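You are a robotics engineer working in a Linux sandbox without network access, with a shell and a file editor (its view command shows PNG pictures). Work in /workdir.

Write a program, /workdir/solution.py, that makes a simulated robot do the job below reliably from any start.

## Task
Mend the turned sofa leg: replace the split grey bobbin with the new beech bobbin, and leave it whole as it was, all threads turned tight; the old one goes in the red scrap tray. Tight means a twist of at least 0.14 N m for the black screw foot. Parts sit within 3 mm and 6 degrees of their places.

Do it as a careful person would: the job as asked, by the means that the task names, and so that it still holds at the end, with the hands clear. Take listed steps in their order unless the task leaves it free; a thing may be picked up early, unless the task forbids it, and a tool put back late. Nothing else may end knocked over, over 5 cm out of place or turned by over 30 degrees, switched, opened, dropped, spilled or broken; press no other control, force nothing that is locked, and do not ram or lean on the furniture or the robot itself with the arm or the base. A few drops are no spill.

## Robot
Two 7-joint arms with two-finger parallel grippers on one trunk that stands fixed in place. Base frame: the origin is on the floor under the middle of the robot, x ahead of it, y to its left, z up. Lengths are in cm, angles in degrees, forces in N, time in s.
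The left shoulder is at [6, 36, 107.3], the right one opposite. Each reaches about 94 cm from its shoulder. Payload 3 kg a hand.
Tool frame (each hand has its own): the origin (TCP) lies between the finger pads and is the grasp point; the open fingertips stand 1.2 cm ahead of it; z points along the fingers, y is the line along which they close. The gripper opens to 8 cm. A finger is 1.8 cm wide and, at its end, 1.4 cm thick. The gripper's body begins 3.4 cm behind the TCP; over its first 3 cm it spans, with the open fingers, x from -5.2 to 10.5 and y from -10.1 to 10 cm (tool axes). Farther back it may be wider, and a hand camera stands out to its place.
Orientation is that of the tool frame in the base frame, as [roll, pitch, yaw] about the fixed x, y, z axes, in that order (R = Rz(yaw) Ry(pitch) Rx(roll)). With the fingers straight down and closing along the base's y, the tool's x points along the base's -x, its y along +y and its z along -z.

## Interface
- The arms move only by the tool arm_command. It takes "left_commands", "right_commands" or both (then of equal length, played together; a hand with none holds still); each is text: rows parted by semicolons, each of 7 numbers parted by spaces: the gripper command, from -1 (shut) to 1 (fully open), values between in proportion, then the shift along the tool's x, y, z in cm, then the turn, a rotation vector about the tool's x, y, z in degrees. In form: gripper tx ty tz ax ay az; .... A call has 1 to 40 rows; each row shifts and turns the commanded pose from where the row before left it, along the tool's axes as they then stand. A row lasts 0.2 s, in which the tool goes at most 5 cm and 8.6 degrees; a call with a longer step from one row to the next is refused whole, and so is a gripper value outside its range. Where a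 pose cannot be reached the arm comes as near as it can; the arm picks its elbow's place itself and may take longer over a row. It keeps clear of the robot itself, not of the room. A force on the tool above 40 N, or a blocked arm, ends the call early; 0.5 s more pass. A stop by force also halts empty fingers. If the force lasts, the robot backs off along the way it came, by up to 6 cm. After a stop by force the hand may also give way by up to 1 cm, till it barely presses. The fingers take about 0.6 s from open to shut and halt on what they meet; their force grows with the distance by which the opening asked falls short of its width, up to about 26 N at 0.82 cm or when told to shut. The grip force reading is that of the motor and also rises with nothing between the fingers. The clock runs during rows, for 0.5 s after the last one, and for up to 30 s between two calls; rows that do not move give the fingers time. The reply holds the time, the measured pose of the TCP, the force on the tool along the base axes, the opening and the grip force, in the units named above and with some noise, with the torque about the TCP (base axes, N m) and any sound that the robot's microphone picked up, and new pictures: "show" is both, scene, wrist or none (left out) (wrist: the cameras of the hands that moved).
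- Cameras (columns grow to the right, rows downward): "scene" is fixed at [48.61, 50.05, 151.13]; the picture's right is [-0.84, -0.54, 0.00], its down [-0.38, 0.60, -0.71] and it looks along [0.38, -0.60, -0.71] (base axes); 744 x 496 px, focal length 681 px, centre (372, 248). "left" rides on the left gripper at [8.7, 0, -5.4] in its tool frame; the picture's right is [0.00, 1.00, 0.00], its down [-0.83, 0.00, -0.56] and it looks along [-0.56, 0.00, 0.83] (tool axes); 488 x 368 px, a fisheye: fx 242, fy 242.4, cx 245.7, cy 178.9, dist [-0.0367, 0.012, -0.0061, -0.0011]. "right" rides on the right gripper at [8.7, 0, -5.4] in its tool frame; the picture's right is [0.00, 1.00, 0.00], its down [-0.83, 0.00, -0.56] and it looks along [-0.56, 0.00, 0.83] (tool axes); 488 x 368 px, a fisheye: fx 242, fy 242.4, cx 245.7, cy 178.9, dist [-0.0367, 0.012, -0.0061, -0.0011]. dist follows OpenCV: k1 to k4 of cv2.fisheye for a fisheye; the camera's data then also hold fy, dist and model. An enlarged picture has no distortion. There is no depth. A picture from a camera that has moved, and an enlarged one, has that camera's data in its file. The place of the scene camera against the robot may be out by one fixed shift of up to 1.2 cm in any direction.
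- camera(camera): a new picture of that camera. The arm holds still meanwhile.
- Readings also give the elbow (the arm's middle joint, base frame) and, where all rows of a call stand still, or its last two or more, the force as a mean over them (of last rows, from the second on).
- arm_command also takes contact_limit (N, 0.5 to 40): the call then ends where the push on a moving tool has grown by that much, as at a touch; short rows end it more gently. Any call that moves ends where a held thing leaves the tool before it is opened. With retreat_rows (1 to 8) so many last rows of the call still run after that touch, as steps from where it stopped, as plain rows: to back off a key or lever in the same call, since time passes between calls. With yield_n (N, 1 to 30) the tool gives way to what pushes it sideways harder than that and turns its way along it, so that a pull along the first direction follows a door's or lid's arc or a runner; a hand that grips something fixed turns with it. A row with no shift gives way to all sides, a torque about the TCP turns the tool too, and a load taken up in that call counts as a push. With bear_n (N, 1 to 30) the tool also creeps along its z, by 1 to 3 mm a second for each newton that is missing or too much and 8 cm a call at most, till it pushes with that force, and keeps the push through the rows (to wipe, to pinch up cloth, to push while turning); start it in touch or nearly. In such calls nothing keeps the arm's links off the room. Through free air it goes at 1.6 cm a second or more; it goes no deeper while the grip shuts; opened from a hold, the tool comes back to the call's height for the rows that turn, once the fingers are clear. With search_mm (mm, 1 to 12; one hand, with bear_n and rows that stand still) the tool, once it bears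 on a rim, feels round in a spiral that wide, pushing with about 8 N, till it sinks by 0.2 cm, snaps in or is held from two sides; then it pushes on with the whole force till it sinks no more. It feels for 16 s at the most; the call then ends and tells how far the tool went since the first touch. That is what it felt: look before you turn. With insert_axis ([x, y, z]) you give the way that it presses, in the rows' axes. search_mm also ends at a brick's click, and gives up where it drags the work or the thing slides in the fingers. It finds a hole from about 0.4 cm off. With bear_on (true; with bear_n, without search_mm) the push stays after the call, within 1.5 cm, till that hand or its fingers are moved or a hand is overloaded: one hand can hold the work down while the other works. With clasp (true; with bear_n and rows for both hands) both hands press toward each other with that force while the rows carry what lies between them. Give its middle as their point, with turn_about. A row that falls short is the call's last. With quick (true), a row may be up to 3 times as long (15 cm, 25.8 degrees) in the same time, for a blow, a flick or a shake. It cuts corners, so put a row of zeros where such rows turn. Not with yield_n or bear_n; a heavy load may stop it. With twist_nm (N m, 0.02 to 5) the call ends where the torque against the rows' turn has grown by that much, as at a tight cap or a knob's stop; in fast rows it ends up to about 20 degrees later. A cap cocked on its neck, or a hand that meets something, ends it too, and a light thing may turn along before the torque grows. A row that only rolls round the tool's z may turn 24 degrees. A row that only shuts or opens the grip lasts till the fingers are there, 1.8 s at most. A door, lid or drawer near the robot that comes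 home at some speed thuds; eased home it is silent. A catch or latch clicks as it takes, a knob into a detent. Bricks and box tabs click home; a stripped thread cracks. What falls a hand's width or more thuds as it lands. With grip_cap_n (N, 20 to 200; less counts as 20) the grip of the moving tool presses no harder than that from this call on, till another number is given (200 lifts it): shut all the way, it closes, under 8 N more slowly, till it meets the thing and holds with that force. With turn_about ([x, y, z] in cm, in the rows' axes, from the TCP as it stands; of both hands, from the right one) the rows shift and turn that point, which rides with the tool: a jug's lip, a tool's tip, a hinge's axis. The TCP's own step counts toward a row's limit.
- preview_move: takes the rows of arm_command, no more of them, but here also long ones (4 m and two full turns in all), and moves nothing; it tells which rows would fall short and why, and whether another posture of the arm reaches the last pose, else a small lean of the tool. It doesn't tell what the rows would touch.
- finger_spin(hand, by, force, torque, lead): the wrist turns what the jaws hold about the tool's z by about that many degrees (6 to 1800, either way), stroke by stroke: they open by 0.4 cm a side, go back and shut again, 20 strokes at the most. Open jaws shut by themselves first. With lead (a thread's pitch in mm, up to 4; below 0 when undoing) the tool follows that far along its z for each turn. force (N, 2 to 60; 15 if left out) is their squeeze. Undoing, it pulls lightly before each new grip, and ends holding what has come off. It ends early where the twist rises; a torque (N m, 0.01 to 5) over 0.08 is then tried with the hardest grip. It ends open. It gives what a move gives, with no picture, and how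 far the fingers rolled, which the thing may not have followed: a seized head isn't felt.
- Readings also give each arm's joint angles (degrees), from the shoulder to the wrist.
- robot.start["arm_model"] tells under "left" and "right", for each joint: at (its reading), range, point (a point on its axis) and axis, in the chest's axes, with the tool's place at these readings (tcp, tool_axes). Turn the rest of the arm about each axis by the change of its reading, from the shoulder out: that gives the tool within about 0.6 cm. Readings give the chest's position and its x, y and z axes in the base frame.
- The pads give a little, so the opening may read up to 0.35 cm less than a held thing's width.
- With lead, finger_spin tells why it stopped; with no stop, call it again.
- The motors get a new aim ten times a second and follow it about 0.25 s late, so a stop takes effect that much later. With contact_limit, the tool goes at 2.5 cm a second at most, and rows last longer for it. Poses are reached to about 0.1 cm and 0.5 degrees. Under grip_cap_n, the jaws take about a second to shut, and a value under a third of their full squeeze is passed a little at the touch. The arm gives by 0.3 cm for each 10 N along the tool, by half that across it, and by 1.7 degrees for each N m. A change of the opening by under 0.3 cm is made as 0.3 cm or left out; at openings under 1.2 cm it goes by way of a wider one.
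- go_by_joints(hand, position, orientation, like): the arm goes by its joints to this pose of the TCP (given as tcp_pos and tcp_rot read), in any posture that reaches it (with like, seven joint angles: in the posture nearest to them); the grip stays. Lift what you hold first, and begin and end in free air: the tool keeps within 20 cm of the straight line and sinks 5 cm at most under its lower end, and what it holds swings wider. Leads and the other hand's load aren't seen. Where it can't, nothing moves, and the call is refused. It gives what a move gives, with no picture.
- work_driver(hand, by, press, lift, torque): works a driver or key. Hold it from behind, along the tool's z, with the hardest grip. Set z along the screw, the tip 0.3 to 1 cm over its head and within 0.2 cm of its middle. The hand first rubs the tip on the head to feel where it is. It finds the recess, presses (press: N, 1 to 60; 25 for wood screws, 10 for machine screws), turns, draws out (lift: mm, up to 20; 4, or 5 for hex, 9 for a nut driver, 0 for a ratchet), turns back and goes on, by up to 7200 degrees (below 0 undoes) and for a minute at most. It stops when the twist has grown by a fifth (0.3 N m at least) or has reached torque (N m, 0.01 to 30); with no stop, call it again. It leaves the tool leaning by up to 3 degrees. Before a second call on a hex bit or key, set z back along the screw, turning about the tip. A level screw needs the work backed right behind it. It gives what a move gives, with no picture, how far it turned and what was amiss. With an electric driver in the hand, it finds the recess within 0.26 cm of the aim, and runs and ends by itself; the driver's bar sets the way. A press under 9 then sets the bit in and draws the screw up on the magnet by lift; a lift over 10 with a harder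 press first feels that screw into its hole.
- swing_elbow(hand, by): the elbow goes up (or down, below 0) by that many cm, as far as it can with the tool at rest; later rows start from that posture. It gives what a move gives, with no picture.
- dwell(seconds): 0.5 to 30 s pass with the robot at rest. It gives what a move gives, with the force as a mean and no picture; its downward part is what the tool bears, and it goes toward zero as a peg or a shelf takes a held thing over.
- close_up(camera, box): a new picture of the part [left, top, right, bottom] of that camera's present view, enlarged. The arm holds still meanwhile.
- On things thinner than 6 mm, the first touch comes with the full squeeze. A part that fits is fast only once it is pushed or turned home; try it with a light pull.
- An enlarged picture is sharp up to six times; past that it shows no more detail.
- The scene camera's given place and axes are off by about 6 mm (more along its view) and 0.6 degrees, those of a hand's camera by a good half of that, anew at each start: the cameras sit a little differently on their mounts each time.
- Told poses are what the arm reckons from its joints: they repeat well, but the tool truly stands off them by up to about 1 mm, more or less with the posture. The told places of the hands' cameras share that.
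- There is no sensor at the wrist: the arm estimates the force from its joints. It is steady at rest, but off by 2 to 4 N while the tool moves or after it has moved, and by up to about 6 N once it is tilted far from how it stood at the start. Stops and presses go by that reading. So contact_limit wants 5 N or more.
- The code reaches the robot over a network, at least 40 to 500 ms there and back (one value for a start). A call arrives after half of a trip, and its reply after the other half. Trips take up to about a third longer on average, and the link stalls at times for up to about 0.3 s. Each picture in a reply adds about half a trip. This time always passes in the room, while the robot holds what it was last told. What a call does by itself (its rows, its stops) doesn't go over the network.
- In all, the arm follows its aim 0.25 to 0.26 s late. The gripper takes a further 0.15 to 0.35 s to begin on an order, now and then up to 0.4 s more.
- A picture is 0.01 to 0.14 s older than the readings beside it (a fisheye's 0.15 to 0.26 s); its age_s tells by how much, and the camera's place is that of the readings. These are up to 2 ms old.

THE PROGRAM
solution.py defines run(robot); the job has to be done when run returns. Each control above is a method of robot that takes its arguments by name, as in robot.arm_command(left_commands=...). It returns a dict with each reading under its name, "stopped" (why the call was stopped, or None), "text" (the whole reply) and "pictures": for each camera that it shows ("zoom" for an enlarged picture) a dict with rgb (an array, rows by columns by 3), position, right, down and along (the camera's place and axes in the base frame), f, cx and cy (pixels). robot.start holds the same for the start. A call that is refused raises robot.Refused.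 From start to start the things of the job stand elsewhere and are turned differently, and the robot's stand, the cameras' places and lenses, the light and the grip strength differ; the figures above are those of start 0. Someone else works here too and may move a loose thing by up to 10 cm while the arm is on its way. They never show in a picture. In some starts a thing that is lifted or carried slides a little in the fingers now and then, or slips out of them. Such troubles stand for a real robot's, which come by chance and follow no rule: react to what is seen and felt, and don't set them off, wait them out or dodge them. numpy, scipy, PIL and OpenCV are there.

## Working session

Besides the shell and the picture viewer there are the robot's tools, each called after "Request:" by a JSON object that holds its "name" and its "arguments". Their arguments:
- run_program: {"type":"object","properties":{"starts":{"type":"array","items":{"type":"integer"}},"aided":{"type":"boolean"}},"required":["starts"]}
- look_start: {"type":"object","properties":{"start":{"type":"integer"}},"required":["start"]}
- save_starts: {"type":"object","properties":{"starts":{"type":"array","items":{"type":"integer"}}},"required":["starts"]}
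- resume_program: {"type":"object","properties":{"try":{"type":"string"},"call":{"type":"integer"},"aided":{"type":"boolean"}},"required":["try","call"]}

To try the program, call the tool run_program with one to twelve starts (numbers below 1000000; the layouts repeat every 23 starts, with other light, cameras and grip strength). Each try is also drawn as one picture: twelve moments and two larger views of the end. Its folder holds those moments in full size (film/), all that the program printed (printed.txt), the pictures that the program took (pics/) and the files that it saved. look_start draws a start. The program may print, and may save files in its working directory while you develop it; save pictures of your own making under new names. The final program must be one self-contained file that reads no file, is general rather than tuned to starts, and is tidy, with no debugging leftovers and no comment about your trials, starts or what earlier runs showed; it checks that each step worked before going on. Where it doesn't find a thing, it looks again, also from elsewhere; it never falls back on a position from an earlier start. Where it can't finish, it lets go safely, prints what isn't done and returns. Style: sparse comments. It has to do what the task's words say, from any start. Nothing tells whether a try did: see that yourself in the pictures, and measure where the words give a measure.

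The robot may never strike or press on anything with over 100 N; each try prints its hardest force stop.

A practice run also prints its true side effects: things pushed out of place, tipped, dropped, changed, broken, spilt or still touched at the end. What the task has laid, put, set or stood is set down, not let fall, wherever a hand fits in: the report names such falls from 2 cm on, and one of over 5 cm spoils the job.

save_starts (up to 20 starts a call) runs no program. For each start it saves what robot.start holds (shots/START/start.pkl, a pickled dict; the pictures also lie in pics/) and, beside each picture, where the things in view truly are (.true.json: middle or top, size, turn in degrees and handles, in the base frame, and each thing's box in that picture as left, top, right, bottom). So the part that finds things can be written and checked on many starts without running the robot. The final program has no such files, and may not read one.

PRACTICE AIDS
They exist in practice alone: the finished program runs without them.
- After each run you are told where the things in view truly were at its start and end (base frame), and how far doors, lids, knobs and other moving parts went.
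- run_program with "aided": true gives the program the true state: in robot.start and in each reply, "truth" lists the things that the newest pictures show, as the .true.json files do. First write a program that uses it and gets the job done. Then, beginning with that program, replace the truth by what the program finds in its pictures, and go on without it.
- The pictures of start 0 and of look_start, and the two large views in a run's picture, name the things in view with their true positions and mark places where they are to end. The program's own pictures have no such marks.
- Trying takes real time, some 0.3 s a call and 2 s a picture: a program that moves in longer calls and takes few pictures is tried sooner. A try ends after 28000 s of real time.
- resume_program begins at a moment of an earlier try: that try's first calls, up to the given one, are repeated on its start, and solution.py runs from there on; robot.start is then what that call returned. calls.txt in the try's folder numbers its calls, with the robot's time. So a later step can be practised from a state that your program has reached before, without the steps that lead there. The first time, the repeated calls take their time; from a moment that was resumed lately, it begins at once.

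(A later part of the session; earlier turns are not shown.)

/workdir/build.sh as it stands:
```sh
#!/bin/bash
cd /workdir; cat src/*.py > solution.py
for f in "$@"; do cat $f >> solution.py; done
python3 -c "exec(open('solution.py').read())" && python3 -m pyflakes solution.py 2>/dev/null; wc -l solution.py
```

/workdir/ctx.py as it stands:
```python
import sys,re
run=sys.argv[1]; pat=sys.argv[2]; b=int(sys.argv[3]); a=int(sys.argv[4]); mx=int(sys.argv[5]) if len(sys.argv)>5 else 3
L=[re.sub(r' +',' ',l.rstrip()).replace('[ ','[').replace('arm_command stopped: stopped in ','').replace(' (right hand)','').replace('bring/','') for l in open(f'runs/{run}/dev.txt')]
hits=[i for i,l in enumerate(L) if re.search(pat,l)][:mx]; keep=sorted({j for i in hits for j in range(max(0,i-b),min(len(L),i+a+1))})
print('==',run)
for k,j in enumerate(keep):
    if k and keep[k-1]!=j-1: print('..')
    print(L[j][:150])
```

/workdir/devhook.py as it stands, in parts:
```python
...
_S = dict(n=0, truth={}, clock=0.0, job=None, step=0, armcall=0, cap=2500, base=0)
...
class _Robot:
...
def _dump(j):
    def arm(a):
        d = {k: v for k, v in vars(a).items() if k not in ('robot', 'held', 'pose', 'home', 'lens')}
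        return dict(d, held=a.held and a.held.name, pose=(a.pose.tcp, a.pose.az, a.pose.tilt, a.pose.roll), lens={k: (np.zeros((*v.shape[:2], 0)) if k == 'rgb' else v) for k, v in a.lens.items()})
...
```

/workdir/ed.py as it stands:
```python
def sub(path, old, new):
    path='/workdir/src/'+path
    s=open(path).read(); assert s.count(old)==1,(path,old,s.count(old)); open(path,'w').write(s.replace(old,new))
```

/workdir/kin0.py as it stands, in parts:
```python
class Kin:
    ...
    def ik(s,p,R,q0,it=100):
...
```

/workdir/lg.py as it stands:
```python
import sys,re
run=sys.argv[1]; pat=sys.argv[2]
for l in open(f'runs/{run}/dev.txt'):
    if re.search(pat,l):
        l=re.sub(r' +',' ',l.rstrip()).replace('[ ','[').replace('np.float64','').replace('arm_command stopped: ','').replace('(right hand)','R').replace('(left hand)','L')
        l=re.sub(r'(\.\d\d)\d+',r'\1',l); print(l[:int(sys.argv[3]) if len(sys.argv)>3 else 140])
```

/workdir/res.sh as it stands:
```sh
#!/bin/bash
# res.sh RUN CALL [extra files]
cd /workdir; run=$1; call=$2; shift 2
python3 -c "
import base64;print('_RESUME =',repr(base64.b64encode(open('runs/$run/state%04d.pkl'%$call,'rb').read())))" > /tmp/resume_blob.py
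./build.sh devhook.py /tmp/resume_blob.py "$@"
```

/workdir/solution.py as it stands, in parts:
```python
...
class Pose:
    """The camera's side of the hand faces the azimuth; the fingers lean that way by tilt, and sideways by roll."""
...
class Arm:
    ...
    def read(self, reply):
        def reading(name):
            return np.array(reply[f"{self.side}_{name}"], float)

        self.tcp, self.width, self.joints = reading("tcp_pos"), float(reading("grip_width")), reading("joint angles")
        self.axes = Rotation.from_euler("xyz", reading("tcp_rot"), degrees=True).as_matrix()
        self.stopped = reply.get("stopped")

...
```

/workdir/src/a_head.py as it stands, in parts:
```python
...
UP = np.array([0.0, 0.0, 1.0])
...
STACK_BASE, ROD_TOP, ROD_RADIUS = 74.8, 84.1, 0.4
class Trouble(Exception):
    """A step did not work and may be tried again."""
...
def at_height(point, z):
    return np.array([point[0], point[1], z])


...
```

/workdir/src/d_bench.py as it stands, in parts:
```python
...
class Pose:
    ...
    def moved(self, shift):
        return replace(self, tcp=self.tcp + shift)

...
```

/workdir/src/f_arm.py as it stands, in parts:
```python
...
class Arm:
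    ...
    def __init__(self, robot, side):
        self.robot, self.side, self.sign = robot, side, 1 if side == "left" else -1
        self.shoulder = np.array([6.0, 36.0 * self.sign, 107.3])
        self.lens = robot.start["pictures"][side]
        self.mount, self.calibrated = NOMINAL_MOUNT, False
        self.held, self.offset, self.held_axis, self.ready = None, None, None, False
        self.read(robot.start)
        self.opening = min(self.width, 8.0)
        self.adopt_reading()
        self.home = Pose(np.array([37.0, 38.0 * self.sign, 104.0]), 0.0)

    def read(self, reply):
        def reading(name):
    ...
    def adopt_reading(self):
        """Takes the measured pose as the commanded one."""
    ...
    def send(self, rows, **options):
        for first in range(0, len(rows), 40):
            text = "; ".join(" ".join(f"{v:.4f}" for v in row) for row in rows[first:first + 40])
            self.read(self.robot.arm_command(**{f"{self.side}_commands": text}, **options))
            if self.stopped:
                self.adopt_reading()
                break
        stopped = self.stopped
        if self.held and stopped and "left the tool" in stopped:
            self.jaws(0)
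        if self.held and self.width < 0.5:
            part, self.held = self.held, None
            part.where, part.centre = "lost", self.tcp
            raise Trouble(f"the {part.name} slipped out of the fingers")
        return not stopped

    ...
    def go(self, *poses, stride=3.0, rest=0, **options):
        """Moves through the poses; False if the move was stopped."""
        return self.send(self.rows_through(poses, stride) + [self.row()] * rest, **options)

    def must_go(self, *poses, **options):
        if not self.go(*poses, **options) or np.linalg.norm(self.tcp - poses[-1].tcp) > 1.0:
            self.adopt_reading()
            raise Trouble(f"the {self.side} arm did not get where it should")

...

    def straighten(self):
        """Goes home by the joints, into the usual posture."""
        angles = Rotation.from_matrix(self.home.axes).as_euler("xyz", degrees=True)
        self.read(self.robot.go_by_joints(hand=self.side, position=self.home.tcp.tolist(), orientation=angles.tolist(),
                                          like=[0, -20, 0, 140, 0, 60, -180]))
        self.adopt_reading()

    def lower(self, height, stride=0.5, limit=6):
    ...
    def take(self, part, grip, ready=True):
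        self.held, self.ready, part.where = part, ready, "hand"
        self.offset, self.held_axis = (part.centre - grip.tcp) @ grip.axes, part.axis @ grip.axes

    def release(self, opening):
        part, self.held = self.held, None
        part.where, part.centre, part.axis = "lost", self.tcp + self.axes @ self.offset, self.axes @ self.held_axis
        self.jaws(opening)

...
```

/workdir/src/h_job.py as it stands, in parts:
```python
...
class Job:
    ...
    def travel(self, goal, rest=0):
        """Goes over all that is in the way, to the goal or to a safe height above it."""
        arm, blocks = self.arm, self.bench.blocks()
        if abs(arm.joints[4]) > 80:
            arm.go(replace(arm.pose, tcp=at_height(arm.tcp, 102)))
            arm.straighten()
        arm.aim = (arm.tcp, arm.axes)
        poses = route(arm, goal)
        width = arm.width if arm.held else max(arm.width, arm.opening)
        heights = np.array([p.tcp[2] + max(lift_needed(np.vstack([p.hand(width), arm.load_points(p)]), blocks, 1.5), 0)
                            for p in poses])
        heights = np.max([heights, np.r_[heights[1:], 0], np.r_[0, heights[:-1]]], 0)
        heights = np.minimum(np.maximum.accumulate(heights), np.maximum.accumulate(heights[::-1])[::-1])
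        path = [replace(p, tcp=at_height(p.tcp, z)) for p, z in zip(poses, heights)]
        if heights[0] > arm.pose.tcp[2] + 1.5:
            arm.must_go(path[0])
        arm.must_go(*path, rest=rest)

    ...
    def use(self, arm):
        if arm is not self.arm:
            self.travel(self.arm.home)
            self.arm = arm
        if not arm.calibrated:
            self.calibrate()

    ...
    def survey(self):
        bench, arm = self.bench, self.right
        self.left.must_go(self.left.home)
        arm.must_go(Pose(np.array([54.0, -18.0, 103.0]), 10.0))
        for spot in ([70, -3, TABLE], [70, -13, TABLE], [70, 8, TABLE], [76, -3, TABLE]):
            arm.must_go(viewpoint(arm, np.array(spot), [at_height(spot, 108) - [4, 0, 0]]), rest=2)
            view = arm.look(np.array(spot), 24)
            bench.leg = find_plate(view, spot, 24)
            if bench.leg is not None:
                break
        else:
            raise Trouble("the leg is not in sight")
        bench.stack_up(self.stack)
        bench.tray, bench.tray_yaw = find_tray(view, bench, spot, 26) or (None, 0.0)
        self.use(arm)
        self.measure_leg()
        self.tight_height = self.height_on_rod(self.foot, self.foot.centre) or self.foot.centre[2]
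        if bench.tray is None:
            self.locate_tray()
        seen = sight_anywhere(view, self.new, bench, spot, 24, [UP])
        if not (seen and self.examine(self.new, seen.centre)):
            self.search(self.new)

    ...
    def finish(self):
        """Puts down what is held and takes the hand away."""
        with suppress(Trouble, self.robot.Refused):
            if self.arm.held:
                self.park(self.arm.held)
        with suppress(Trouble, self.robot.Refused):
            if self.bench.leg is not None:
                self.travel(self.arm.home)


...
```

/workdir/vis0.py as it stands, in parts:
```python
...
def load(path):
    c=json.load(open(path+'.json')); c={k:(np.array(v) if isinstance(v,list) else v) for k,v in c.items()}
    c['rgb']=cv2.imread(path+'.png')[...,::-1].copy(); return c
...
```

```bash
cd /workdir && cat > t25.py <<'E'
import glob,re,sys,numpy as np
for r in sorted(glob.glob('runs/03[0-9]_*')):
    try: L=open(r+'/joints.txt').readlines()
    except: continue
    Q={'l':[],'r':[]}
    for l in L:
        b=re.findall(r'\[([^\]]*)\]',l); Q[l.split()[3]].append([float(x) for x in b[2].split()])
    s=r[5:]
    for k in 'rl':
        if Q[k]:
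            q=np.array(Q[k]); s+=' %s q1 %4d..%4d q3 %4d..%4d q5 %4d..%4d'%(k,q[:,0].min(),q[:,0].max(),q[:,2].min(),q[:,2].max(),q[:,4].min(),q[:,4].max())
    print(s)
E
python3 t25.py; awk '$2>225 && $2<286' runs/033_start222/joints.txt | cut -c1-150 | head -14; python3 -c "
import pickle;d=pickle.load(open('shots/0/start.pkl','rb'));print([j['range'] for j in d['arm_model']['right']['joints']] if 'joints' in d['arm_model']['right'] else d['arm_model']['right'])"
```

```text
030_start16 r q1    0..  90 q3  -75..  48 q5 -163..  66 l q1    6..  29 q3  -12..   2 q5   -7..   4
031_start46 r q1  -11..  88 q3  -70..  24 q5 -116..  37
031_start55 r q1   -7.. 164 q3 -117..  24 q5 -130..  26 l q1   16.. 141 q3 -146..   2 q5    4..  45
032_start200 r q1  -37..  85 q3  -55..  59 q5 -126..  26 l q1   21..  44 q3  -32..   0 q5  -26..  18
032_start201 r q1  -10..  84 q3  -51..  29 q5 -102..  29 l q1   19..  33 q3  -22..   0 q5  -18..  17
032_start202 r q1   -8..  90 q3  -52..  21 q5  -34..  32
032_start203 r q1    8..  85 q3  -51..  27 q5 -106..  32
032_start204 r q1    8..  86 q3  -53..  28 q5 -106..  32
032_start205 r q1   -3..  80 q3  -49..  28 q5 -113..  33
032_start206 r q1    8..  90 q3  -76..  14 q5 -132..  38 l q1   12..  34 q3  -19..   9 q5  -14..  14
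032_start207 r q1  -14..  85 q3  -55..  27 q5 -105..  27 l q1   18..  29 q3  -22..   2 q5  -17..  11
032_start208 r q1    6..  86 q3  -54..  29 q5 -104..  35
032_start209 r q1   -2..  85 q3  -53..  33 q5 -117..  31 l q1   14..  27 q3  -24..   5 q5  -19..   7
032_start210 r q1   -6..  88 q3  -68..  34 q5 -124..  33 l q1   15..  26 q3  -20..   0 q5  -16..   3
032_start211 r q1  -19..  86 q3  -54..  38 q5 -103..  20 l q1   20..  31 q3  -23..   0 q5  -18..  15
033_start202 r q1  -34..  72 q3  -50..  52 q5 -126..  32
033_start212 r q1   -8..  82 q3  -51..  32 q5 -102..  35
033_start213 r q1   -1..  58 q3  -28..  22 q5 -134..  27 l q1   13..  29 q3  -22..   1 q5  -17..  10
033_start214 r q1   -3..  66 q3  -42..  26 q5  -41..  38
033_start215 r q1  -26..  63 q3  -44..  54 q5 -109..  34 l q1   18..  34 q3  -25..   0 q5  -20..  14
033_start216 r q1   -7..  53 q3  -32..  34 q5 -124..  28 l q1   18..  58 q3  -55..   0 q5  -18..  26
033_start217 r q1  -16..  58 q3  -34..  39 q5 -121..  24 l q1   17..  46 q3  -32..   1 q5  -16..  22
033_start218 r q1    0..  64 q3  -40..  27 q5  -41..  30
033_start219 r q1    2..  84 q3  -52..  23 q5  -31..  34 l q1   16..  30 q3  -20..   0 q5  -15..  12
033_start220 r q1    6..  78 q3  -44..   9 q5  -16..  33
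033_start221 r q1    6..  78 q3  -43..  22 q5  -35..  34
033_start222 r q1 -147..  66 q3  -41.. 162 q5 -153..  28 l q1   18..  62 q3  -54..   1 q5  -17..  30
111 225.6 arm_c r [76.38  1.45 87.72] err [0.01 0.03 0.02] az28 t40 [  19   49    7   90  -35    1 -152] [ 33 -26 122] [-1 -1 -1] 4.79
112 228.5 arm_c r [ 67.8  -15.51  92.36] err [-0.03 -0.02  0.06] az18 t34 [   8   23    6  125  -33   -2 -152] [ 26 -32 133] [-1  1  0] 4.79
114 232.5 arm_c r [ 75.72 -12.84  79.63] err [ 0.08  0.06 -0.06] az36 t30 [  -9   54   26   98  -38    7 -177] [ 36 -37 120] [-1  1  0] 4.79
115 234.7 arm_c r [ 75.74 -12.82  75.79] err [ 0.1   0.08 -0.05] az36 t30 [  -6   58   23   95  -40    4 -176] [ 37 -36 117] [-1  0  0] 4.79
116 236.2 arm_c r [ 75.74 -12.82  75.8 ] err [ 0.1   0.08 -0.04] az36 t30 [  -6   58   23   95  -40    4 -176] [ 37 -36 117] [-1  0  0] 5.47
117 237.6 arm_c r [ 75.73 -12.81  79.91] err [ 0.09  0.09 -0.08] az36 t30 [  -8   53   25   98  -37    6 -178] [ 36 -37 120] [-1 -1  0] 5.47
118 239.0 arm_c r [ 75.58 -12.96  82.02] err [-0.06 -0.06 -0.02] az36 t30 [ -10   51   27  100  -36    8 -178] [ 35 -37 122] [-2  1  0] 7.99
119 241.4 arm_c r [ 67.85 -15.57  92.31] err [-0.02 -0.03  0.01] az18 t34 [   6   23    8  124  -38   -2 -148] [ 26 -33 133] [ 0 -1 -1] 7.99
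121 244.3 arm_c r [ 71.72 -14.26  86.22] err [-0.04 -0.05 -0.08] az18 t34 [  12   36    1  113  -40   -4 -145] [ 31 -31 128] [-1  0  0] 7.99
123 251.9 arm_c r [ 36.99 -38.07 103.98] err [-0.01 -0.07 -0.02] az0 t0 [ -17  -44   13  162   10   62 -192] [ -9 -30 136] [ 0 -1  0] 7.99
124 257.9 arm_c l [76.62  1.73 91.92] err [ 0.16  0.26 -0.12] az-26 t40 [  30   41   -3   98   12    1 -190] [ 30  23 126] [ 2 -2 -2] 3.47
126 261.8 arm_c l [78.7  19.42 80.44] err [-0.02  0.04  0.08] az41 t40 [  62   72  -54   91   28   23 -123] [ 27  11 113] [ 1 -4 -2] 6.26
127 263.0 arm_c l [78.71 19.42 78.99] err [-0.01  0.04  0.09] az41 t40 [  61   73  -53   90   28   23 -122] [ 27  12 112] [ 1 -3 -2] 6.26
129 264.9 arm_c l [78.64 19.38 77.96] err [ 0.02 -0.01  0.06] az41 t40 [  60   74  -52   90   28   22 -121] [ 27  12 111] [ 2 -4 -2] 6.26
{'at': [4.71, -19.09, 4.63, 129.88, 1.62, 69.15, 8.49], 'range': [[-164.0, 164.0], [-99.0, 99.0], [-164.0, 164.0], [6.0, 174.0], [-164.0, 164.0], [-33.0, 179.0], [-209.0, 119.0]], 'point': [[6.0, -36.0, 0.0], [6.0, -36.0, 0.0], [-4.3, -36.85, 29.86], [3.39, -35.55, 32.55], [41.75, -29.57, 26.6], [41.75, -29.57, 26.6], [50.46, -28.27, 15.9]], 'axis': [[0.0, 0.0, 1.0], [-0.0821, 0.9966, 0.0], [-0.3259, -0.0269, 0.945], [-0.1578, 0.9871, -0.0264], [0.9243, 0.1383, -0.3558], [-0.148, 0.989, 0.0], [0.0002, 0.0, -1.0]], 'slides': [False, False, False, False, False, False, False], 'tcp': [50.46, -28.27, 5.9], 'tool_axes': [[-1.0, -0.0003, -0.0002], [-0.0003, 1.0, 0.0], [0.0002, 0.0, -1.0]]}
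```

```bash
cd /workdir && cat > t25.py <<'E'
import glob,re,sys,numpy as np
for r in sorted(glob.glob('runs/03[23]_*')):
    L=open(r+'/joints.txt').readlines()
    out=[]
    for i,l in enumerate(L):
        b=re.findall(r'\[([^\]]*)\]',l); q=[float(x) for x in b[2].split()]
        if abs(q[4])>60 or 'go_by' in l: out.append('%d/%d'%(i,len(L)))
    print(r[5:],out[:12])
E
python3 t25.py; tail -4 runs/033_start213/joints.txt | cut -c1-150;  tail -4 runs/033_start202/joints.txt | cut -c1-150; cat kin0.py
```

```text
032_start200 ['127/243', '128/243', '129/243', '130/243', '131/243', '132/243', '133/243', '134/243', '239/243', '240/243', '241/243']
032_start201 ['163/218', '164/218', '165/218', '166/218', '167/218', '168/218', '170/218', '214/218', '215/218', '216/218']
032_start202 []
032_start203 ['210/214', '211/214', '212/214']
032_start204 ['216/220', '217/220', '218/220']
032_start205 ['244/248', '245/248', '246/248']
032_start206 ['127/225', '128/225', '129/225', '130/225', '131/225', '132/225', '133/225', '134/225', '135/225', '223/225']
032_start207 ['230/234', '231/234', '232/234']
032_start208 ['222/226', '223/226', '224/226']
032_start209 ['123/244', '124/244', '125/244', '126/244', '127/244', '240/244', '241/244', '242/244']
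032_start210 ['123/224', '124/224', '125/224', '126/224', '127/224', '128/224', '129/224', '131/224']
032_start211 ['169/228', '170/228', '171/228', '172/228', '173/228', '174/228', '175/228', '177/228', '224/228', '225/228', '226/228']
033_start202 ['215/219', '216/219', '217/219']
033_start212 ['216/220', '217/220', '218/220']
033_start213 ['126/228', '127/228', '128/228', '129/228', '130/228', '131/228', '132/228', '134/228']
033_start214 []
033_start215 ['184/229', '186/229']
033_start216 ['138/246', '139/246', '140/246', '141/246', '142/246', '143/246', '144/246', '146/246']
033_start217 ['131/228', '132/228', '133/228', '134/228', '135/228', '136/228', '137/228', '139/228']
033_start218 []
033_start219 []
033_start220 []
033_start221 []
033_start222 ['131/141', '132/141', '133/141', '134/141', '135/141', '136/141', '137/141', '138/141', '139/141', '140/141']
252 509.5 arm_c r [76.44  1.54 84.6 ] err [-0.04  0.01  0.01] az-22 t0 [  22   67   13   46  -13   68 -126] [ 35 -22 112] [1 0 0] 4.41
253 536.4 finge r [76.48  1.54 84.61] err [-0.    0.01  0.02] az-22 t0 [  23   68   12   45  -12   68 -104] [ 35 -22 112] [-1  0  0] 4.8
254 542.2 arm_c r [62.67 -5.53 89.23] err [-0.03  0.04 -0.04] az28 t44 [  49   32  -28  128  -30  -26 -145] [ 24 -21 130] [ 0 -1  1] 8.0
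256 547.0 arm_c r [ 37.03 -38.07 104.  ] err [ 0.03 -0.07  0.  ] az0 t0 [   5  -43   -8  162   -6   61 -178] [-10 -38 136] [0 0 1] 8.0
242 522.7 arm_c r [62.72 -9.93 88.92] err [-0.02  0.08  0.03] az25 t44 [ -32   39   52  120 -126   18  -81] [ 30 -43 128] [1 1 2] 8.0
244 524.8 arm_c r [ 62.7   -9.85 101.97] err [-0.02  0.08 -0.03] az25 t44 [ -34   17   52  125  -84    4 -110] [ 21 -39 136] [2 1 0] 8.0
245 527.6 go_by r [ 36.96 -37.92 104.01] err [-25.76 -27.99   2.01] az25 t44 [   8  -43  -11  162   -9   61 -176] [ -9 -40 136] [1 1 0] 8.0
246 528.7 arm_c r [ 37.09 -38.01 104.  ] err [ 0.09 -0.01 -0.01] az0 t0 [   8  -43  -11  161   -8   61 -177] [ -9 -40 136] [ 1  2 -1] 8.0
class Kin:
    def __init__(s,start,side):
        m=start['arm_model'][side]
        C=np.array(start['chest axes']).T; c=np.array(start['chest position'])
        s.at=np.array(m['at']); s.lo,s.hi=np.array(m['range']).T
        s.pt=np.array(m['point'])@C.T+c; s.ax=np.array(m['axis'])@C.T; s.ax/=np.linalg.norm(s.ax,axis=1)[:,None]
        s.tcp=C@np.array(m['tcp'])+c; s.R=C@np.array(m['tool_axes']).T
    def fk(s,q):
        R=np.eye(3);t=np.zeros(3);P=[];A=[]
        for i in range(7):
            P.append(R@s.pt[i]+t);A.append(R@s.ax[i])
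            Ri=Rot.from_rotvec(s.ax[i]*np.radians(q[i]-s.at[i])).as_matrix()
            t=t+R@(s.pt[i]-Ri@s.pt[i]); R=R@Ri
        return R@s.tcp+t,R@s.R,np.array(P),np.array(A)
    def ik(s,p,R,q0,it=100):
        q=np.array(q0,float)
        for k in range(it):
            pp,RR,P,A=s.fk(q)
            e=np.r_[np.array(p)-pp,20*Rot.from_matrix(R@RR.T).as_rotvec()]
            if np.linalg.norm(e)<0.02: return q,0
            J=np.r_[np.cross(A,pp-P).T,20*A.T]
            dq=np.degrees(J.T@np.linalg.solve(J@J.T+4*np.eye(6),e))
            q=np.clip(q+dq*min(1,15/np.abs(dq).max()),s.lo+3,s.hi-3)
        return q,np.linalg.norm(e)
```

```bash
cd /workdir && head -5 runs/033_start222/joints.txt | cut -c1-150; cat > t26.py <<'E'
import pickle,numpy as np
from scipy.spatial.transform import Rotation as Rot
exec(open('solution.py').read().split('# ---- development hooks')[0]); exec(open('kin0.py').read())
d=pickle.load(open('shots/0/start.pkl','rb'))
for side,s in (('right',-1),('left',1)):
    K=Kin(d,side)
    for p,az,t in (((56,24,102),-10,0),((60,26,102),-10,0),((60,26,102),-10,20),((62,26,100),-10,10),((64,28,102),-8,10),((58,36,102),0,0),((62,36,102),0,0)):
        P=Pose(np.array(p)*[1,s,1.],az*s,t)
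        q,e=K.ik(P.tcp,P.axes,[-10*s,15,0,120,0,45,-180]); print(side,p,az,t,q.round(),e)
E
python3 t26.py; python3 ctx.py 033_start222 'STATE 1[0-9][0-9]' 0 0 12
```

```text
1 5.2 arm_c r [ 51.84 -23.28 107.64] err [ 0.01 -0.03  0.  ] az-180 t0 [  8 -13   7 132   2  61  14] [  7 -35 140] [ 0 -1 -1] 7.99
2 10.6 arm_c r [ 54.06 -17.98 103.13] err [0.06 0.02 0.13] az10 t0 [  22   -3   -1  129    0   55 -169] [ 12 -34 139] [ 0 -1  0] 7.99
3 12.9 arm_c r [62.28 -5.01 98.76] err [-0.05  0.01  0.1 ] az29 t34 [  24   13    4  129   -6    4 -175] [ 20 -29 136] [ 0 -2  0] 7.99
5 16.2 arm_c r [76.36  1.43 92.61] err [0.05 0.02 0.09] az28 t40 [  26   42    2   95   -5    3 -176] [ 31 -24 125] [-2  0 -1] 3.54
7 18.2 arm_c r [76.42  1.42 90.52] err [0.11 0.01 0.01] az28 t40 [  26   45    1   94   -6    2 -176] [ 31 -23 124] [-1  0  1] 3.54
right (56, 24, 102) -10 0 [  12.   -2.    1.  129.    0.   53. -177.] 0
right (60, 26, 102) -10 0 [  10.    3.    0.  122.   -0.   54. -179.] 0
right (60, 26, 102) -10 20 [  10.   -3.    0.  138.   -0.   26. -179.] 0
right (62, 26, 100) -10 10 [  10.    4.    0.  128.   -0.   38. -180.] 0
right (64, 28, 102) -8 10 [   9.    5.   -1.  123.    0.   42. -180.] 0
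right (58, 36, 102) 0 0 [   5.   -1.   -5.  128.   -0.   53. -180.] 0
right (62, 36, 102) 0 0 [   5.    5.   -5.  120.    1.   55. -180.] 0
left (56, 24, 102) -10 0 [   2.   -2.   11.  129.    1.   53. -177.] 0
left (60, 26, 102) -10 0 [   1.    3.   10.  122.   -1.   54. -179.] 0
left (60, 26, 102) -10 20 [  -0.   -4.   11.  138.    1.   26. -180.] 0
left (62, 26, 100) -10 10 [   0.    4.   10.  128.   -1.   38. -179.] 0
left (64, 28, 102) -8 10 [  -1.    5.    9.  123.   -1.   42. -179.] 0
left (58, 36, 102) 0 0 [  -5.   -1.    5.  128.    0.   53. -180.] 0
left (62, 36, 102) 0 0 [  -5.    5.    5.  120.   -1.   55. -180.] 0
== 033_start222
 205.7 STATE 101 collar hand table
..
 213.9 STATE 105 split bobbin leg tray
..
 225.6 STATE 111 split bobbin hand tray
..
 244.3 STATE 121 new bobbin table leg
..
 269.9 STATE 132 new bobbin hand leg
..
 285.1 STATE 140 collar table leg
..
 305.4 STATE 149 collar hand leg
..
 312.6 STATE 153 collar hand leg
..
 314.4 STATE 155 collar hand leg
..
 316.2 STATE 157 collar hand leg
```

```bash
cd /workdir && python3 lg.py 033_start202 'unscrew|screw_on|tighten|finger_spin|sight_on_axis|comes_free|-> (True|False)' 170 | tail -22; grep -n finge runs/033_start202/joints.txt | cut -c1-150; ls runs/033_start202; tail -30 runs/033_start202/joints.txt | head -24| cut -c1-150; for r in runs/033_*; do echo $r $(grep -c finge $r/joints.txt) $(grep finger_spin $r/dev.txt | cut -c1-130); done
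```

```text
 65.7 comes_free right call 27
 67.9 -> False w 3.1 [76.49 -3.56 84.82]
 76.8 comes_free right call 32
 79.0 -> False w 3.09 [76.48 -3.55 84.81]
 87.8 comes_free right call 37
 90.1 -> False w 3.06 [76.52 -3.53 84.84]
 100.0 comes_free right call 43
 102.3 -> False w 3.06 [76.49 -3.55 85.04]
 111.9 comes_free right call 49
 114.2 -> False w 3.06 [76.48 -3.56 85.22]
 123.6 comes_free right call 54
 125.8 -> False w 3.02 [76.47 -3.55 85.21]
 136.5 comes_free right call 60
 137.8 -> True w 3.04 [76.5 -3.54 85.56]
 401.5 screw_on right call 206
 405.3 view 26 screw_on/check_hold call 209
 420.5 comes_free right call 219
 422.7 -> False w 3.04 [76.48 -3.44 85.33]
 424.4 tighten right call 222
 515.5 call 241 finger_spin stopped: wrist rose to the torque asked for [76.49, -3.5, 84.5]
 522.7 view 27 tighten/height_on_rod call 243
 522.7 sight_on_axis foot [76.55 -3.54 84.02] ax[0. 0. 1.] share 0.97 mis 0.19 err [0.05 -0.04 -0.08] tilt 0 0.0s
215:241 515.5 finge r [76.49 -3.5  84.5 ] err [-0.02  0.06 -0.09] az-25 t0 [ 16  60  14  60 -14  62 -60] [ 36 -25 116] [ 2  0 -1] 4.82
calls.txt
dev.txt
film
film.png
joints.txt
pics
printed.txt
solution.py
state0015.pkl
state0062.pkl
state0066.pkl
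state0071.pkl
state0075.pkl
state0081.pkl
state0085.pkl
state0090.pkl
state0094.pkl
state0100.pkl
state0104.pkl
state0109.pkl
state0119.pkl
state0128.pkl
state0137.pkl
state0144.pkl
state0152.pkl
state0159.pkl
state0167.pkl
state0175.pkl
state0183.pkl
state0190.pkl
state0198.pkl
state0206.pkl
v001.pkl
v002.pkl
v003.pkl
v004.pkl
v005.pkl
v006.pkl
v007.pkl
v008.pkl
v009.pkl
v010.pkl
v011.pkl
v012.pkl
v013.pkl
v014.pkl
v015.pkl
v016.pkl
v017.pkl
v018.pkl
v019.pkl
v020.pkl
v021.pkl
v022.pkl
v023.pkl
v024.pkl
v025.pkl
v026.pkl
v027.pkl
216 414.8 arm_c r [76.66 -3.45 85.51] err [ 0.01  0.   -0.01] az35 t-0 [   6   64   34   58  -33   67 -178] [ 37 -28 115] [2 1 1] 3.04
217 416.2 arm_c r [76.64 -3.46 85.42] err [-0.01 -0.01  0.48] az35 t-0 [   6   64   34   58  -33   67 -178] [ 37 -28 115] [2 0 1] 3.04
218 417.1 arm_c r [76.64 -3.46 85.41] err [0.   0.   0.09] az35 t-0 [   6   64   34   58  -33   66 -178] [ 37 -28 115] [1 0 3] 3.04
219 420.5 arm_c r [76.48 -3.44 85.33] err [-0.16  0.02  0.01] az-255 t-0 [ 31  58 -11  60  11  62  96] [ 34 -21 117] [-2  0  2] 3.04
220 421.8 arm_c r [76.48 -3.44 85.33] err [-0.16  0.02 -0.34] az-255 t-0 [ 31  58 -11  60  11  62  96] [ 34 -21 117] [-7 -1 -2] 3.04
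221 422.7 arm_c r [76.48 -3.44 85.33] err [-0.16  0.02  0.01] az-255 t-0 [ 31  59 -11  60  11  62  96] [ 34 -21 117] [-5 -1  0] 3.04
222 424.4 arm_c r [76.48 -3.45 85.34] err [-0.16  0.01  0.02] az-255 t-0 [ 31  58 -11  61  11  62  96] [ 33 -21 117] [2 0 0] 4.45
223 427.9 arm_c r [76.68 -3.52 85.31] err [ 0.04 -0.06 -0.01] az35 t-0 [   6   63   33   59  -32   66 -178] [ 37 -28 115] [2 1 2] 4.45
224 429.1 arm_c r [76.51 -3.48 85.18] err [ 0.    0.08 -0.02] az35 t0 [   6   63   33   59  -32   65 -177] [ 37 -28 115] [2 1 3] 4.45
225 433.0 arm_c r [76.49 -3.5  85.1 ] err [-0.02  0.06 -0.1 ] az-255 t0 [ 32  59 -12  61  12  62  96] [ 33 -21 117] [3 2 1] 3.04
226 436.9 arm_c r [76.45 -3.47 85.15] err [-0.06  0.09 -0.05] az35 t0 [   6   63   33   60  -32   65 -178] [ 37 -28 115] [2 1 0] 4.45
227 438.1 arm_c r [76.53 -3.6  85.09] err [ 0.02 -0.04 -0.01] az35 t0 [   6   63   32   59  -32   65 -177] [ 37 -28 115] [0 1 2] 4.45
228 442.2 arm_c r [76.49 -3.53 85.01] err [-0.02  0.03 -0.09] az-255 t0 [ 32  59 -12  60  12  62  96] [ 33 -21 117] [-2  3  2] 3.07
229 446.9 arm_c r [76.53 -3.56 85.09] err [ 0.02 -0.   -0.01] az35 t0 [   6   63   32   60  -32   65 -178] [ 37 -28 116] [1 0 1] 4.48
230 450.9 arm_c r [76.51 -3.51 85.03] err [0.   0.05 0.03] az-255 t0 [ 32  59 -12  60  12  62  96] [ 33 -21 117] [-3  2  1] 3.07
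231 454.6 arm_c r [76.48 -3.57 85.09] err [-0.03 -0.01  0.09] az35 t0 [   6   63   32   60  -32   65 -178] [ 37 -28 116] [ 1 -1  0] 4.48
232 455.7 arm_c r [76.55 -3.61 85.  ] err [ 0.04 -0.05  0.1 ] az35 t0 [   6   63   32   60  -32   65 -178] [ 37 -28 115] [2 0 1] 4.48
233 456.8 arm_c r [76.49 -3.53 84.86] err [-0.02  0.03 -0.04] az35 t0 [   6   63   32   60  -32   65 -177] [ 37 -28 116] [3 1 1] 4.48
234 461.6 arm_c r [76.51 -3.55 84.79] err [ 0.    0.01 -0.11] az-255 t0 [ 32  59 -13  61  12  62  95] [ 33 -21 117] [2 0 2] 3.07
235 466.4 arm_c r [76.53 -3.52 84.84] err [ 0.02  0.04 -0.06] az35 t0 [   7   63   32   60  -32   65 -178] [ 37 -28 115] [2 2 0] 4.48
236 471.2 arm_c r [76.5  -3.51 84.76] err [-0.01  0.05 -0.03] az-255 t0 [ 32  59 -13  61  12  62  96] [ 33 -21 117] [ 0  2 -1] 3.12
237 475.0 arm_c r [76.53 -3.52 84.89] err [0.02 0.04 0.1 ] az35 t0 [   7   63   32   59  -32   65 -178] [ 37 -28 115] [1 1 0] 4.42
238 476.9 arm_c r [76.48 -3.57 84.68] err [-0.03 -0.01 -0.01] az35 t0 [   7   63   32   60  -32   65 -177] [ 37 -28 115] [ 0  2 -1] 4.42
239 481.8 arm_c r [76.52 -3.57 84.56] err [ 0.01 -0.01 -0.13] az-255 t0 [ 32  59 -13  60  12  61  95] [ 33 -21 117] [1 1 1] 3.12
runs/033_start202 1 515.5 call 241 finger_spin stopped: wrist rose to the torque asked for [76.49, -3.5, 84.5]
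runs/033_start212 1 472.9 call 242 finger_spin stopped: wrist rose to the torque asked for [76.54, -8.67, 84.68]
runs/033_start213 1 536.4 call 253 finger_spin stopped: wrist rose to the torque asked for [76.48, 1.54, 84.61]
runs/033_start214 1 494.1 call 254 finger_spin stopped: wrist rose to the torque asked for [76.53, 1.49, 84.53]
runs/033_start215 1 556.0 call 259 finger_spin stopped: wrist rose to the torque asked for [76.43, -3.4, 84.41]
runs/033_start216 1 568.9 call 273 finger_spin stopped: wrist rose to the torque asked for [76.52, 1.51, 84.44]
runs/033_start217 1 502.0 call 253 finger_spin stopped: wrist rose to the torque asked for [76.37, 1.49, 84.84]
runs/033_start218 1 496.9 call 242 finger_spin stopped: wrist rose to the torque asked for [76.45, 1.46, 84.51]
runs/033_start219 1 602.0 call 242 finger_spin stopped: wrist rose to the torque asked for [76.5, 1.39, 84.52]
runs/033_start220 0
runs/033_start221 1 582.4 call 260 finger_spin stopped: wrist rose to the torque asked for [76.48, 1.48, 84.64]
runs/033_start222 0
```

```bash
cd /workdir && cat > e1.py <<'E'
from ed import sub
sub('f_arm.py','''        self.held, self.offset, self.held_axis, self.ready = None, None, None, False
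''','''        self.held, self.offset, self.held_axis, self.ready, self.least_width = None, None, None, False, 0.0
''')
sub('f_arm.py','''        self.home = Pose(np.array([37.0, 38.0 * self.sign, 104.0]), 0.0)
''','''        self.home = Pose(np.array([37.0, 38.0 * self.sign, 104.0]), 0.0)
        self.poised = Pose(np.array([66.0, 22.0 * self.sign, 100.0]), -12.0 * self.sign)
''')
sub('f_arm.py','''        if self.held and self.width < 0.5:
            part, self.held = self.held, None
            part.where, part.centre = "lost", self.tcp
            raise''','''        if self.held and self.width < self.least_width:
            part = self.held
            self.release(3.0)
            raise''')
sub('f_arm.py','''        self.held, self.ready, part.where = part, ready, "hand"
''','''        self.held, self.ready, part.where = part, ready, "hand"
        self.least_width = min(self.width - 0.3, 2 * ROD_RADIUS + 0.1)
''')
sub('f_arm.py','''    def straighten(self):
        """Goes home by the joints, into the usual posture."""
        angles = Rotation.from_matrix(self.home.axes).as_euler("xyz", degrees=True)
        self.read(self.robot.go_by_joints(hand=self.side, position=self.home.tcp.tolist(), orientation=angles.tolist(),
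                                          like=[0, -20, 0, 140, 0, 60, -180]))
        self.adopt_reading()
''','''    def cramped(self):
        """Whether the shoulder is folded back or the arm has wound itself up."""
        return self.joints[1] < -10 or abs(self.joints[2]) > 90 or abs(self.joints[4]) > 80

    def retire_to(self, goal):
        """Rises and goes to a high pose, by the joints if it can, so as to arrive in the usual posture."""
        angles = Rotation.from_matrix(goal.axes).as_euler("xyz", degrees=True).tolist()
        for start in (self.pose.moved(max(100 - self.tcp[2], 0) * UP), self.poised, goal):
            self.go(start)
            with suppress(self.robot.Refused):
                self.read(self.robot.go_by_joints(hand=self.side, position=goal.tcp.tolist(), orientation=angles,
                                                  like=[0, 0, 0, 130, 0, 55, -180]))
            self.adopt_reading()
            if np.linalg.norm(self.tcp - goal.tcp) < 1:
                return
        raise Trouble(f"the {self.side} arm did not get clear")
''')
sub('h_job.py','''        if abs(arm.joints[4]) > 80:
            arm.go(replace(arm.pose, tcp=at_height(arm.tcp, 102)))
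            arm.straighten()
''','''        if arm.cramped():
            arm.retire_to(arm.poised)
''')
sub('h_job.py','''            self.travel(self.arm.home)
            self.arm = arm
''','''            self.arm.retire_to(self.arm.home)
            self.arm = arm
''')
sub('h_job.py','''        self.left.must_go(self.left.home)
        arm.must_go(Pose(np.array([54.0, -18.0, 103.0]), 10.0))
''','''        self.left.retire_to(self.left.home)
        arm.retire_to(arm.poised)
''')
sub('h_job.py','''            if self.bench.leg is not None:
                self.travel(self.arm.home)
''','''            self.arm.retire_to(self.arm.home)
''')
E
python3 e1.py && cat ed.py && ./res.sh 033_start222 149
```

```text
def sub(path, old, new):
    path='/workdir/src/'+path
    s=open(path).read(); assert s.count(old)==1,(path,old,s.count(old)); open(path,'w').write(s.replace(old,new))
1510 solution.py
```

```bash
cd /workdir && sed -i "s/'pose', 'home', 'lens')/'pose', 'home', 'poised', 'lens')/" devhook.py && cat > sc7.py <<'E'
_S['cap'] = 60
E
./res.sh 033_start222 149 sc7.py
```

```text
1511 solution.py
```

Request:
{"name": "resume_program", "arguments": {"try": "033_start222", "call": 149, "aided": true}}

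```text
start 222: the program ran to its end; ended at 367 s after 37 calls; force stops 0; side effects: leg bead is still touched; picture: runs/034_start222/film.png
truly, at the start (base frame, cm): new beech bobbin middle [78.8, 19.5, 74.2], turned 18.0 degrees; dark leg collar middle [76.5, 1.5, 77.8], turned -90.0 degrees; grey leg baluster middle [76.5, 1.5, 79.6], turned -90.0 degrees; white leg bead middle [76.5, 1.5, 81.5], turned -90.0 degrees; brass leg ferrule middle [76.5, 1.5, 82.6], turned -90.0 degrees; black screw foot middle [76.5, 1.5, 84.1], turned -90.0 degrees; split grey bobbin middle [76.5, 1.5, 76.0], turned -90.0 degrees; scrap tray top [75.4, -12.8, 73.4], turned -97.0 degrees; green velvet swatch middle [64.0, 28.8, 74.4], turned -90.0 degrees; teal corduroy swatch middle [62.0, 36.4, 74.4], turned -90.0 degrees; red scrap tray middle [75.4, -12.8, 74.4], turned -97.0 degrees
truly, at the end (base frame, cm): new beech bobbin middle [76.5, 1.5, 76.0], turned -50.0 degrees; dark leg collar middle [76.5, 1.5, 77.8], turned -90.0 degrees; grey leg baluster middle [76.5, 1.5, 79.6], turned -88.0 degrees; white leg bead middle [76.6, 1.5, 85.2], turned -89.0 degrees; brass leg ferrule middle [68.0, 9.5, 73.5], turned -88.0 degrees; black screw foot middle [66.4, 2.1, 73.9], turned 68.0 degrees; split grey bobbin middle [75.6, -13.0, 74.6], turned -80.0 degrees; scrap tray top [75.4, -12.8, 73.4], turned -97.0 degrees; red scrap tray middle [75.4, -12.8, 74.4], turned -97.0 degrees; sofa leg leaflet middle [99.2, 1.5, 86.3], turned -90.0 degrees; red canvas swatch middle [78.0, 28.8, 74.4], turned -90.0 degrees; green velvet swatch middle [64.0, 28.8, 74.4], turned -90.0 degrees; ribbed card rest middle [72.0, 32.6, 73.6], turned -90.0 degrees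; blue twill swatch middle [78.2, 36.4, 74.4], turned -90.0 degrees; brass post cap middle [60.0, 42.8, 73.6], turned -90.0 degrees; teal corduroy swatch middle [62.0, 36.4, 74.4], turned -90.0 degrees
CAPPED
clock 366.9
```

```bash
cd /workdir && head -9 runs/034_start222/joints.txt | cut -c1-150; ./res.sh 033_start222 153 sc7.py
```

```text
1 307.6 arm_c r [ 62.04 -12.94  99.98] err [ 0.08  0.05 -0.06] az-2 t40 [ -86  -21  109  136   -7    2 -142] [ 13 -22 136] [-2  2 -2] 4.22
2 311.6 go_by r [ 66.01 -21.98 100.02] err [ 4.05 -8.99 -0.02] az-2 t40 [  -4   16   18  109   -6   56 -175] [ 23 -34 135] [-1 -1  0] 4.22
3 314.7 arm_c r [73.46 -0.16 87.94] err [ 0.   -0.03  0.03] az28 t40 [  23   43    1  100  -31   -4 -153] [ 31 -25 125] [-2 -1  0] 4.22
4 315.9 arm_c r [73.44 -0.11 86.65] err [-0.02  0.02 -0.05] az28 t40 [  24   45    0   99  -31   -5 -152] [ 32 -25 124] [-2  0  0] 4.22
6 318.0 arm_c r [76.45  1.37 86.3 ] err [ 0.07 -0.06 -0.03] az28 t40 [  22   50    4   90  -28   -1 -157] [ 33 -25 121] [-1  0  0] 4.22
7 320.2 arm_c r [76.4   1.36 84.83] err [ 0.02 -0.07 -0.03] az28 t40 [  22   52    3   90  -28   -2 -156] [ 34 -24 120] [-2  0  0] 4.22
8 323.2 arm_c r [76.42  1.4  79.05] err [ 0.04 -0.03 -0.01] az28 t40 [  24   60    0   85  -28   -5 -154] [ 35 -23 116] [-2 -1  0] 4.22
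9 324.4 arm_c r [76.41  1.4  79.05] err [ 0.03 -0.03 -0.01] az28 t40 [  24   60    0   85  -28   -5 -154] [ 35 -23 116] [-2 -1  0] 5.75
10 325.7 arm_c r [76.35  1.37 86.97] err [-0.03 -0.06 -0.13] az28 t40 [  21   49    5   91  -31    0 -155] [ 33 -25 122] [ 0  0 -1] 5.75
1511 solution.py
```

Request:
{"name": "resume_program", "arguments": {"try": "033_start222", "call": 153, "aided": true}}

```text
start 222: the program ran to its end; ended at 338 s after 48 calls; force stops 0; side effects: leg collar is still touched; picture: runs/035_start222/film.png
truly, at the start (base frame, cm): new beech bobbin middle [78.8, 19.5, 74.2], turned 18.0 degrees; dark leg collar middle [76.5, 1.5, 77.8], turned -90.0 degrees; grey leg baluster middle [76.5, 1.5, 79.6], turned -90.0 degrees; white leg bead middle [76.5, 1.5, 81.5], turned -90.0 degrees; brass leg ferrule middle [76.5, 1.5, 82.6], turned -90.0 degrees; black screw foot middle [76.5, 1.5, 84.1], turned -90.0 degrees; split grey bobbin middle [76.5, 1.5, 76.0], turned -90.0 degrees; scrap tray top [75.4, -12.8, 73.4], turned -97.0 degrees; green velvet swatch middle [64.0, 28.8, 74.4], turned -90.0 degrees; teal corduroy swatch middle [62.0, 36.4, 74.4], turned -90.0 degrees; red scrap tray middle [75.4, -12.8, 74.4], turned -97.0 degrees
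truly, at the end (base frame, cm): new beech bobbin middle [76.5, 1.5, 76.0], turned -50.0 degrees; dark leg collar middle [62.0, -13.5, 96.8], turned -99.0 degrees; grey leg baluster middle [67.9, 17.1, 74.3], turned -77.0 degrees; white leg bead middle [65.0, -5.4, 73.6], turned -90.0 degrees; brass leg ferrule middle [68.0, 9.5, 73.5], turned -88.0 degrees; black screw foot middle [66.4, 2.1, 73.9], turned 68.0 degrees; split grey bobbin middle [75.6, -13.0, 74.6], turned -80.0 degrees; scrap tray top [75.4, -12.8, 73.4], turned -97.0 degrees; red scrap tray middle [75.4, -12.8, 74.4], turned -97.0 degrees; brass post cap middle [60.0, 42.8, 73.6], turned -90.0 degrees; teal corduroy swatch middle [62.0, 36.4, 74.4], turned -90.0 degrees; brass post cap middle [60.0, 47.6, 73.6], turned -90.0 degrees; green velvet swatch middle [64.0, 28.8, 74.4], turned -90.0 degrees; sofa leg leaflet middle [99.2, 1.5, 86.3], turned -90.0 degrees; pink linen swatch middle [63.3, 54.0, 74.4], turned -90.0 degrees
While trying to put on the collar: the right arm did not get clear
While trying to put on the collar: the right arm did not get clear
While trying to put on the collar: the right arm did not get clear
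While trying to put on the collar: the right arm did not get clear
While trying to put on the collar: the right arm did not get clear
While trying to put on the collar: the right arm did not get clear
Not done: put on the collar; put on the baluster; put on the bead; put on the ferrule; put on the foot; turn the foot tight
clock 337.4
```

```bash
cd /workdir && head -14 runs/035_start222/joints.txt | cut -c1-150; head -30 runs/035_start222/dev.txt | cut -c1-150
```

```text
1 313.4 arm_c r [74.76  0.61 88.64] err [ -0.21   0.01 -11.36] az28 t40 [-146  -64  161   45 -153  -33  -14] [ 34 -20 114] [-2  0  1] 4.22
2 314.3 arm_c r [74.36 -0.26 89.15] err [  8.36  21.74 -10.85] az12 t0 [-146  -62  161   49 -153  -33  -14] [ 34 -20 115] [-1  1 -1] 4.22
3 315.2 arm_c r [73.99 -1.05 89.66] err [  7.99  20.95 -10.34] az12 t0 [-146  -60  160   51 -152  -33  -14] [ 33 -20 116] [-1 -1  0] 4.22
4 316.2 arm_c r [73.87 -1.14 90.69] err [-0.12 -0.09 -9.31] az27 t39 [-145  -59  160   52 -152  -34  -14] [ 33 -21 117] [-2  0 -1] 4.22
5 317.1 arm_c r [73.64 -1.52 90.92] err [ 7.64 20.48 -9.08] az12 t0 [-145  -57  160   55 -152  -33  -15] [ 33 -21 118] [ 0  0 -1] 4.22
6 318.0 arm_c r [73.5  -1.83 90.99] err [ 7.5  20.17 -9.01] az12 t0 [-145  -57  160   55 -152  -33  -15] [ 33 -21 118] [ 0  0 -1] 4.22
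7 319.0 arm_c r [73.41 -1.87 91.6 ] err [-0.09 -0.04 -8.4 ] az26 t38 [-145  -56  159   55 -152  -34  -15] [ 33 -21 118] [-1  0 -1] 4.22
8 319.9 arm_c r [73.25 -2.08 91.85] err [ 7.25 19.92 -8.15] az12 t0 [-144  -56  159   57 -152  -33  -15] [ 32 -21 119] [-2  0  0] 4.22
9 321.0 arm_c r [73.13 -2.39 91.92] err [ 7.13 19.61 -8.08] az12 t0 [-146  -55  163   57 -157  -33  -12] [ 33 -21 119] [-1  0  0] 4.22
10 321.9 arm_c r [73.05 -2.39 92.54] err [-0.08  0.   -7.46] az25 t38 [-146  -54  162   57 -157  -33  -12] [ 32 -21 119] [-1  1  0] 4.22
11 322.9 arm_c r [72.87 -2.66 92.71] err [ 6.87 19.34 -7.29] az12 t0 [-146  -53  163   58 -157  -33  -13] [ 32 -21 120] [-1 -1  0] 4.22
12 323.8 arm_c r [72.66 -2.93 92.82] err [ 6.66 19.07 -7.18] az12 t0 [-146  -53  162   59 -157  -33  -12] [ 32 -21 120] [-1  0  0] 4.22
13 324.9 arm_c r [72.54 -2.91 94.15] err [-0.12  0.02 -5.85] az25 t37 [-145  -51  163   60 -163  -33   -7] [ 31 -21 121] [-2  1  1] 4.22
14 325.8 arm_c r [72.5  -3.08 94.23] err [ 6.5  18.92 -5.77] az12 t0 [-145  -51  163   60 -163  -33   -7] [ 32 -21 121] [-1  0 -1] 4.22
 312.6 STATE 153 collar hand leg
 312.6 thread collar right call 0
 315.2 TROUBLE in thread the right arm did not get clear
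 315.2 STATE 156 collar hand leg
 315.2 thread collar right call 3
 318.0 TROUBLE in thread the right arm did not get clear
 318.0 look_round right call 6
 321.0 TROUBLE in look_round the right arm did not get clear
 321.0 STATE 162 collar hand leg
 321.0 thread collar right call 9
 323.8 TROUBLE in thread the right arm did not get clear
 323.8 look_round right call 12
 326.8 TROUBLE in look_round the right arm did not get clear
 326.8 STATE 168 collar hand leg
 326.8 thread collar right call 15
 329.5 TROUBLE in thread the right arm did not get clear
 329.5 finish right call 18
 329.5 park collar right call 18
 329.5 set_down collar [ 61.87 -13.03  74.74] az-2 t40 r0    right call 18
 333.8 TROUBLE in set_down the right arm did not get clear
 333.8 TROUBLE in park the right arm did not get clear
```

```bash
cd /workdir && cat > sc8.py <<'E'
def _scen(self):
    arm=self.arm
    def tryit(name,goal,**k):
        angles = Rotation.from_matrix(goal.axes).as_euler("xyz", degrees=True).tolist()
        try:
            arm.read(self.robot.go_by_joints(hand=arm.side, position=goal.tcp.tolist(), orientation=angles, **k)); arm.adopt_reading(); print(name,'ok',arm.tcp,arm.joints.round()); return True
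        except self.robot.Refused as e: print(name,'refused',e)
    L=[0, 0, 0, 130, 0, 55, -180]
    up=arm.pose.moved(12*UP)
    tryit('poised like',arm.poised,like=L)
    tryit('home like',arm.home,like=L)
    tryit('up like',up,like=L) or tryit('poised any',arm.poised) or tryit('up any',up)
    tryit('poised like',arm.poised,like=L)
Job.steps=lambda self:[('x',lambda:_scen(self))]
Job.finish=lambda self:None
E
./res.sh 033_start222 153 sc8.py
```

```text
1525 solution.py
```

Request:
{"name": "resume_program", "arguments": {"try": "033_start222", "call": 153, "aided": true}}

```text
start 222: the program ran to its end; ended at 313 s after 6 calls; force stops 0; side effects: leg collar is still touched; picture: runs/036_start222/film.png
truly, at the start (base frame, cm): new beech bobbin middle [78.8, 19.5, 74.2], turned 18.0 degrees; dark leg collar middle [76.5, 1.5, 77.8], turned -90.0 degrees; grey leg baluster middle [76.5, 1.5, 79.6], turned -90.0 degrees; white leg bead middle [76.5, 1.5, 81.5], turned -90.0 degrees; brass leg ferrule middle [76.5, 1.5, 82.6], turned -90.0 degrees; black screw foot middle [76.5, 1.5, 84.1], turned -90.0 degrees; split grey bobbin middle [76.5, 1.5, 76.0], turned -90.0 degrees; scrap tray top [75.4, -12.8, 73.4], turned -97.0 degrees; green velvet swatch middle [64.0, 28.8, 74.4], turned -90.0 degrees; teal corduroy swatch middle [62.0, 36.4, 74.4], turned -90.0 degrees; red scrap tray middle [75.4, -12.8, 74.4], turned -97.0 degrees
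truly, at the end (base frame, cm): new beech bobbin middle [76.5, 1.5, 76.0], turned -50.0 degrees; dark leg collar middle [75.0, 0.7, 85.7], turned -90.0 degrees; grey leg baluster middle [67.9, 17.1, 74.3], turned -77.0 degrees; white leg bead middle [65.0, -5.4, 73.6], turned -90.0 degrees; brass leg ferrule middle [68.0, 9.5, 73.5], turned -88.0 degrees; black screw foot middle [66.4, 2.1, 73.9], turned 68.0 degrees; split grey bobbin middle [75.6, -13.0, 74.6], turned -80.0 degrees; scrap tray top [75.4, -12.8, 73.4], turned -97.0 degrees; red scrap tray middle [75.4, -12.8, 74.4], turned -97.0 degrees; sofa leg leaflet middle [99.2, 1.5, 86.3], turned -90.0 degrees; red canvas swatch middle [78.0, 28.8, 74.4], turned -90.0 degrees; green velvet swatch middle [64.0, 28.8, 74.4], turned -90.0 degrees; ribbed card rest middle [72.0, 32.6, 73.6], turned -90.0 degrees; blue twill swatch middle [78.2, 36.4, 74.4], turned -90.0 degrees; brass post cap middle [60.0, 42.8, 73.6], turned -90.0 degrees; teal corduroy swatch middle [62.0, 36.4, 74.4], turned -90.0 degrees
poised like refused it found no way there; nothing moved
home like refused it found no way there; nothing moved
up like refused it found no way there; nothing moved
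poised any refused it found no way there; nothing moved
up any refused it found no way there; nothing moved
poised like refused it found no way there; nothing moved
The leg is mended.
clock 312.6
```

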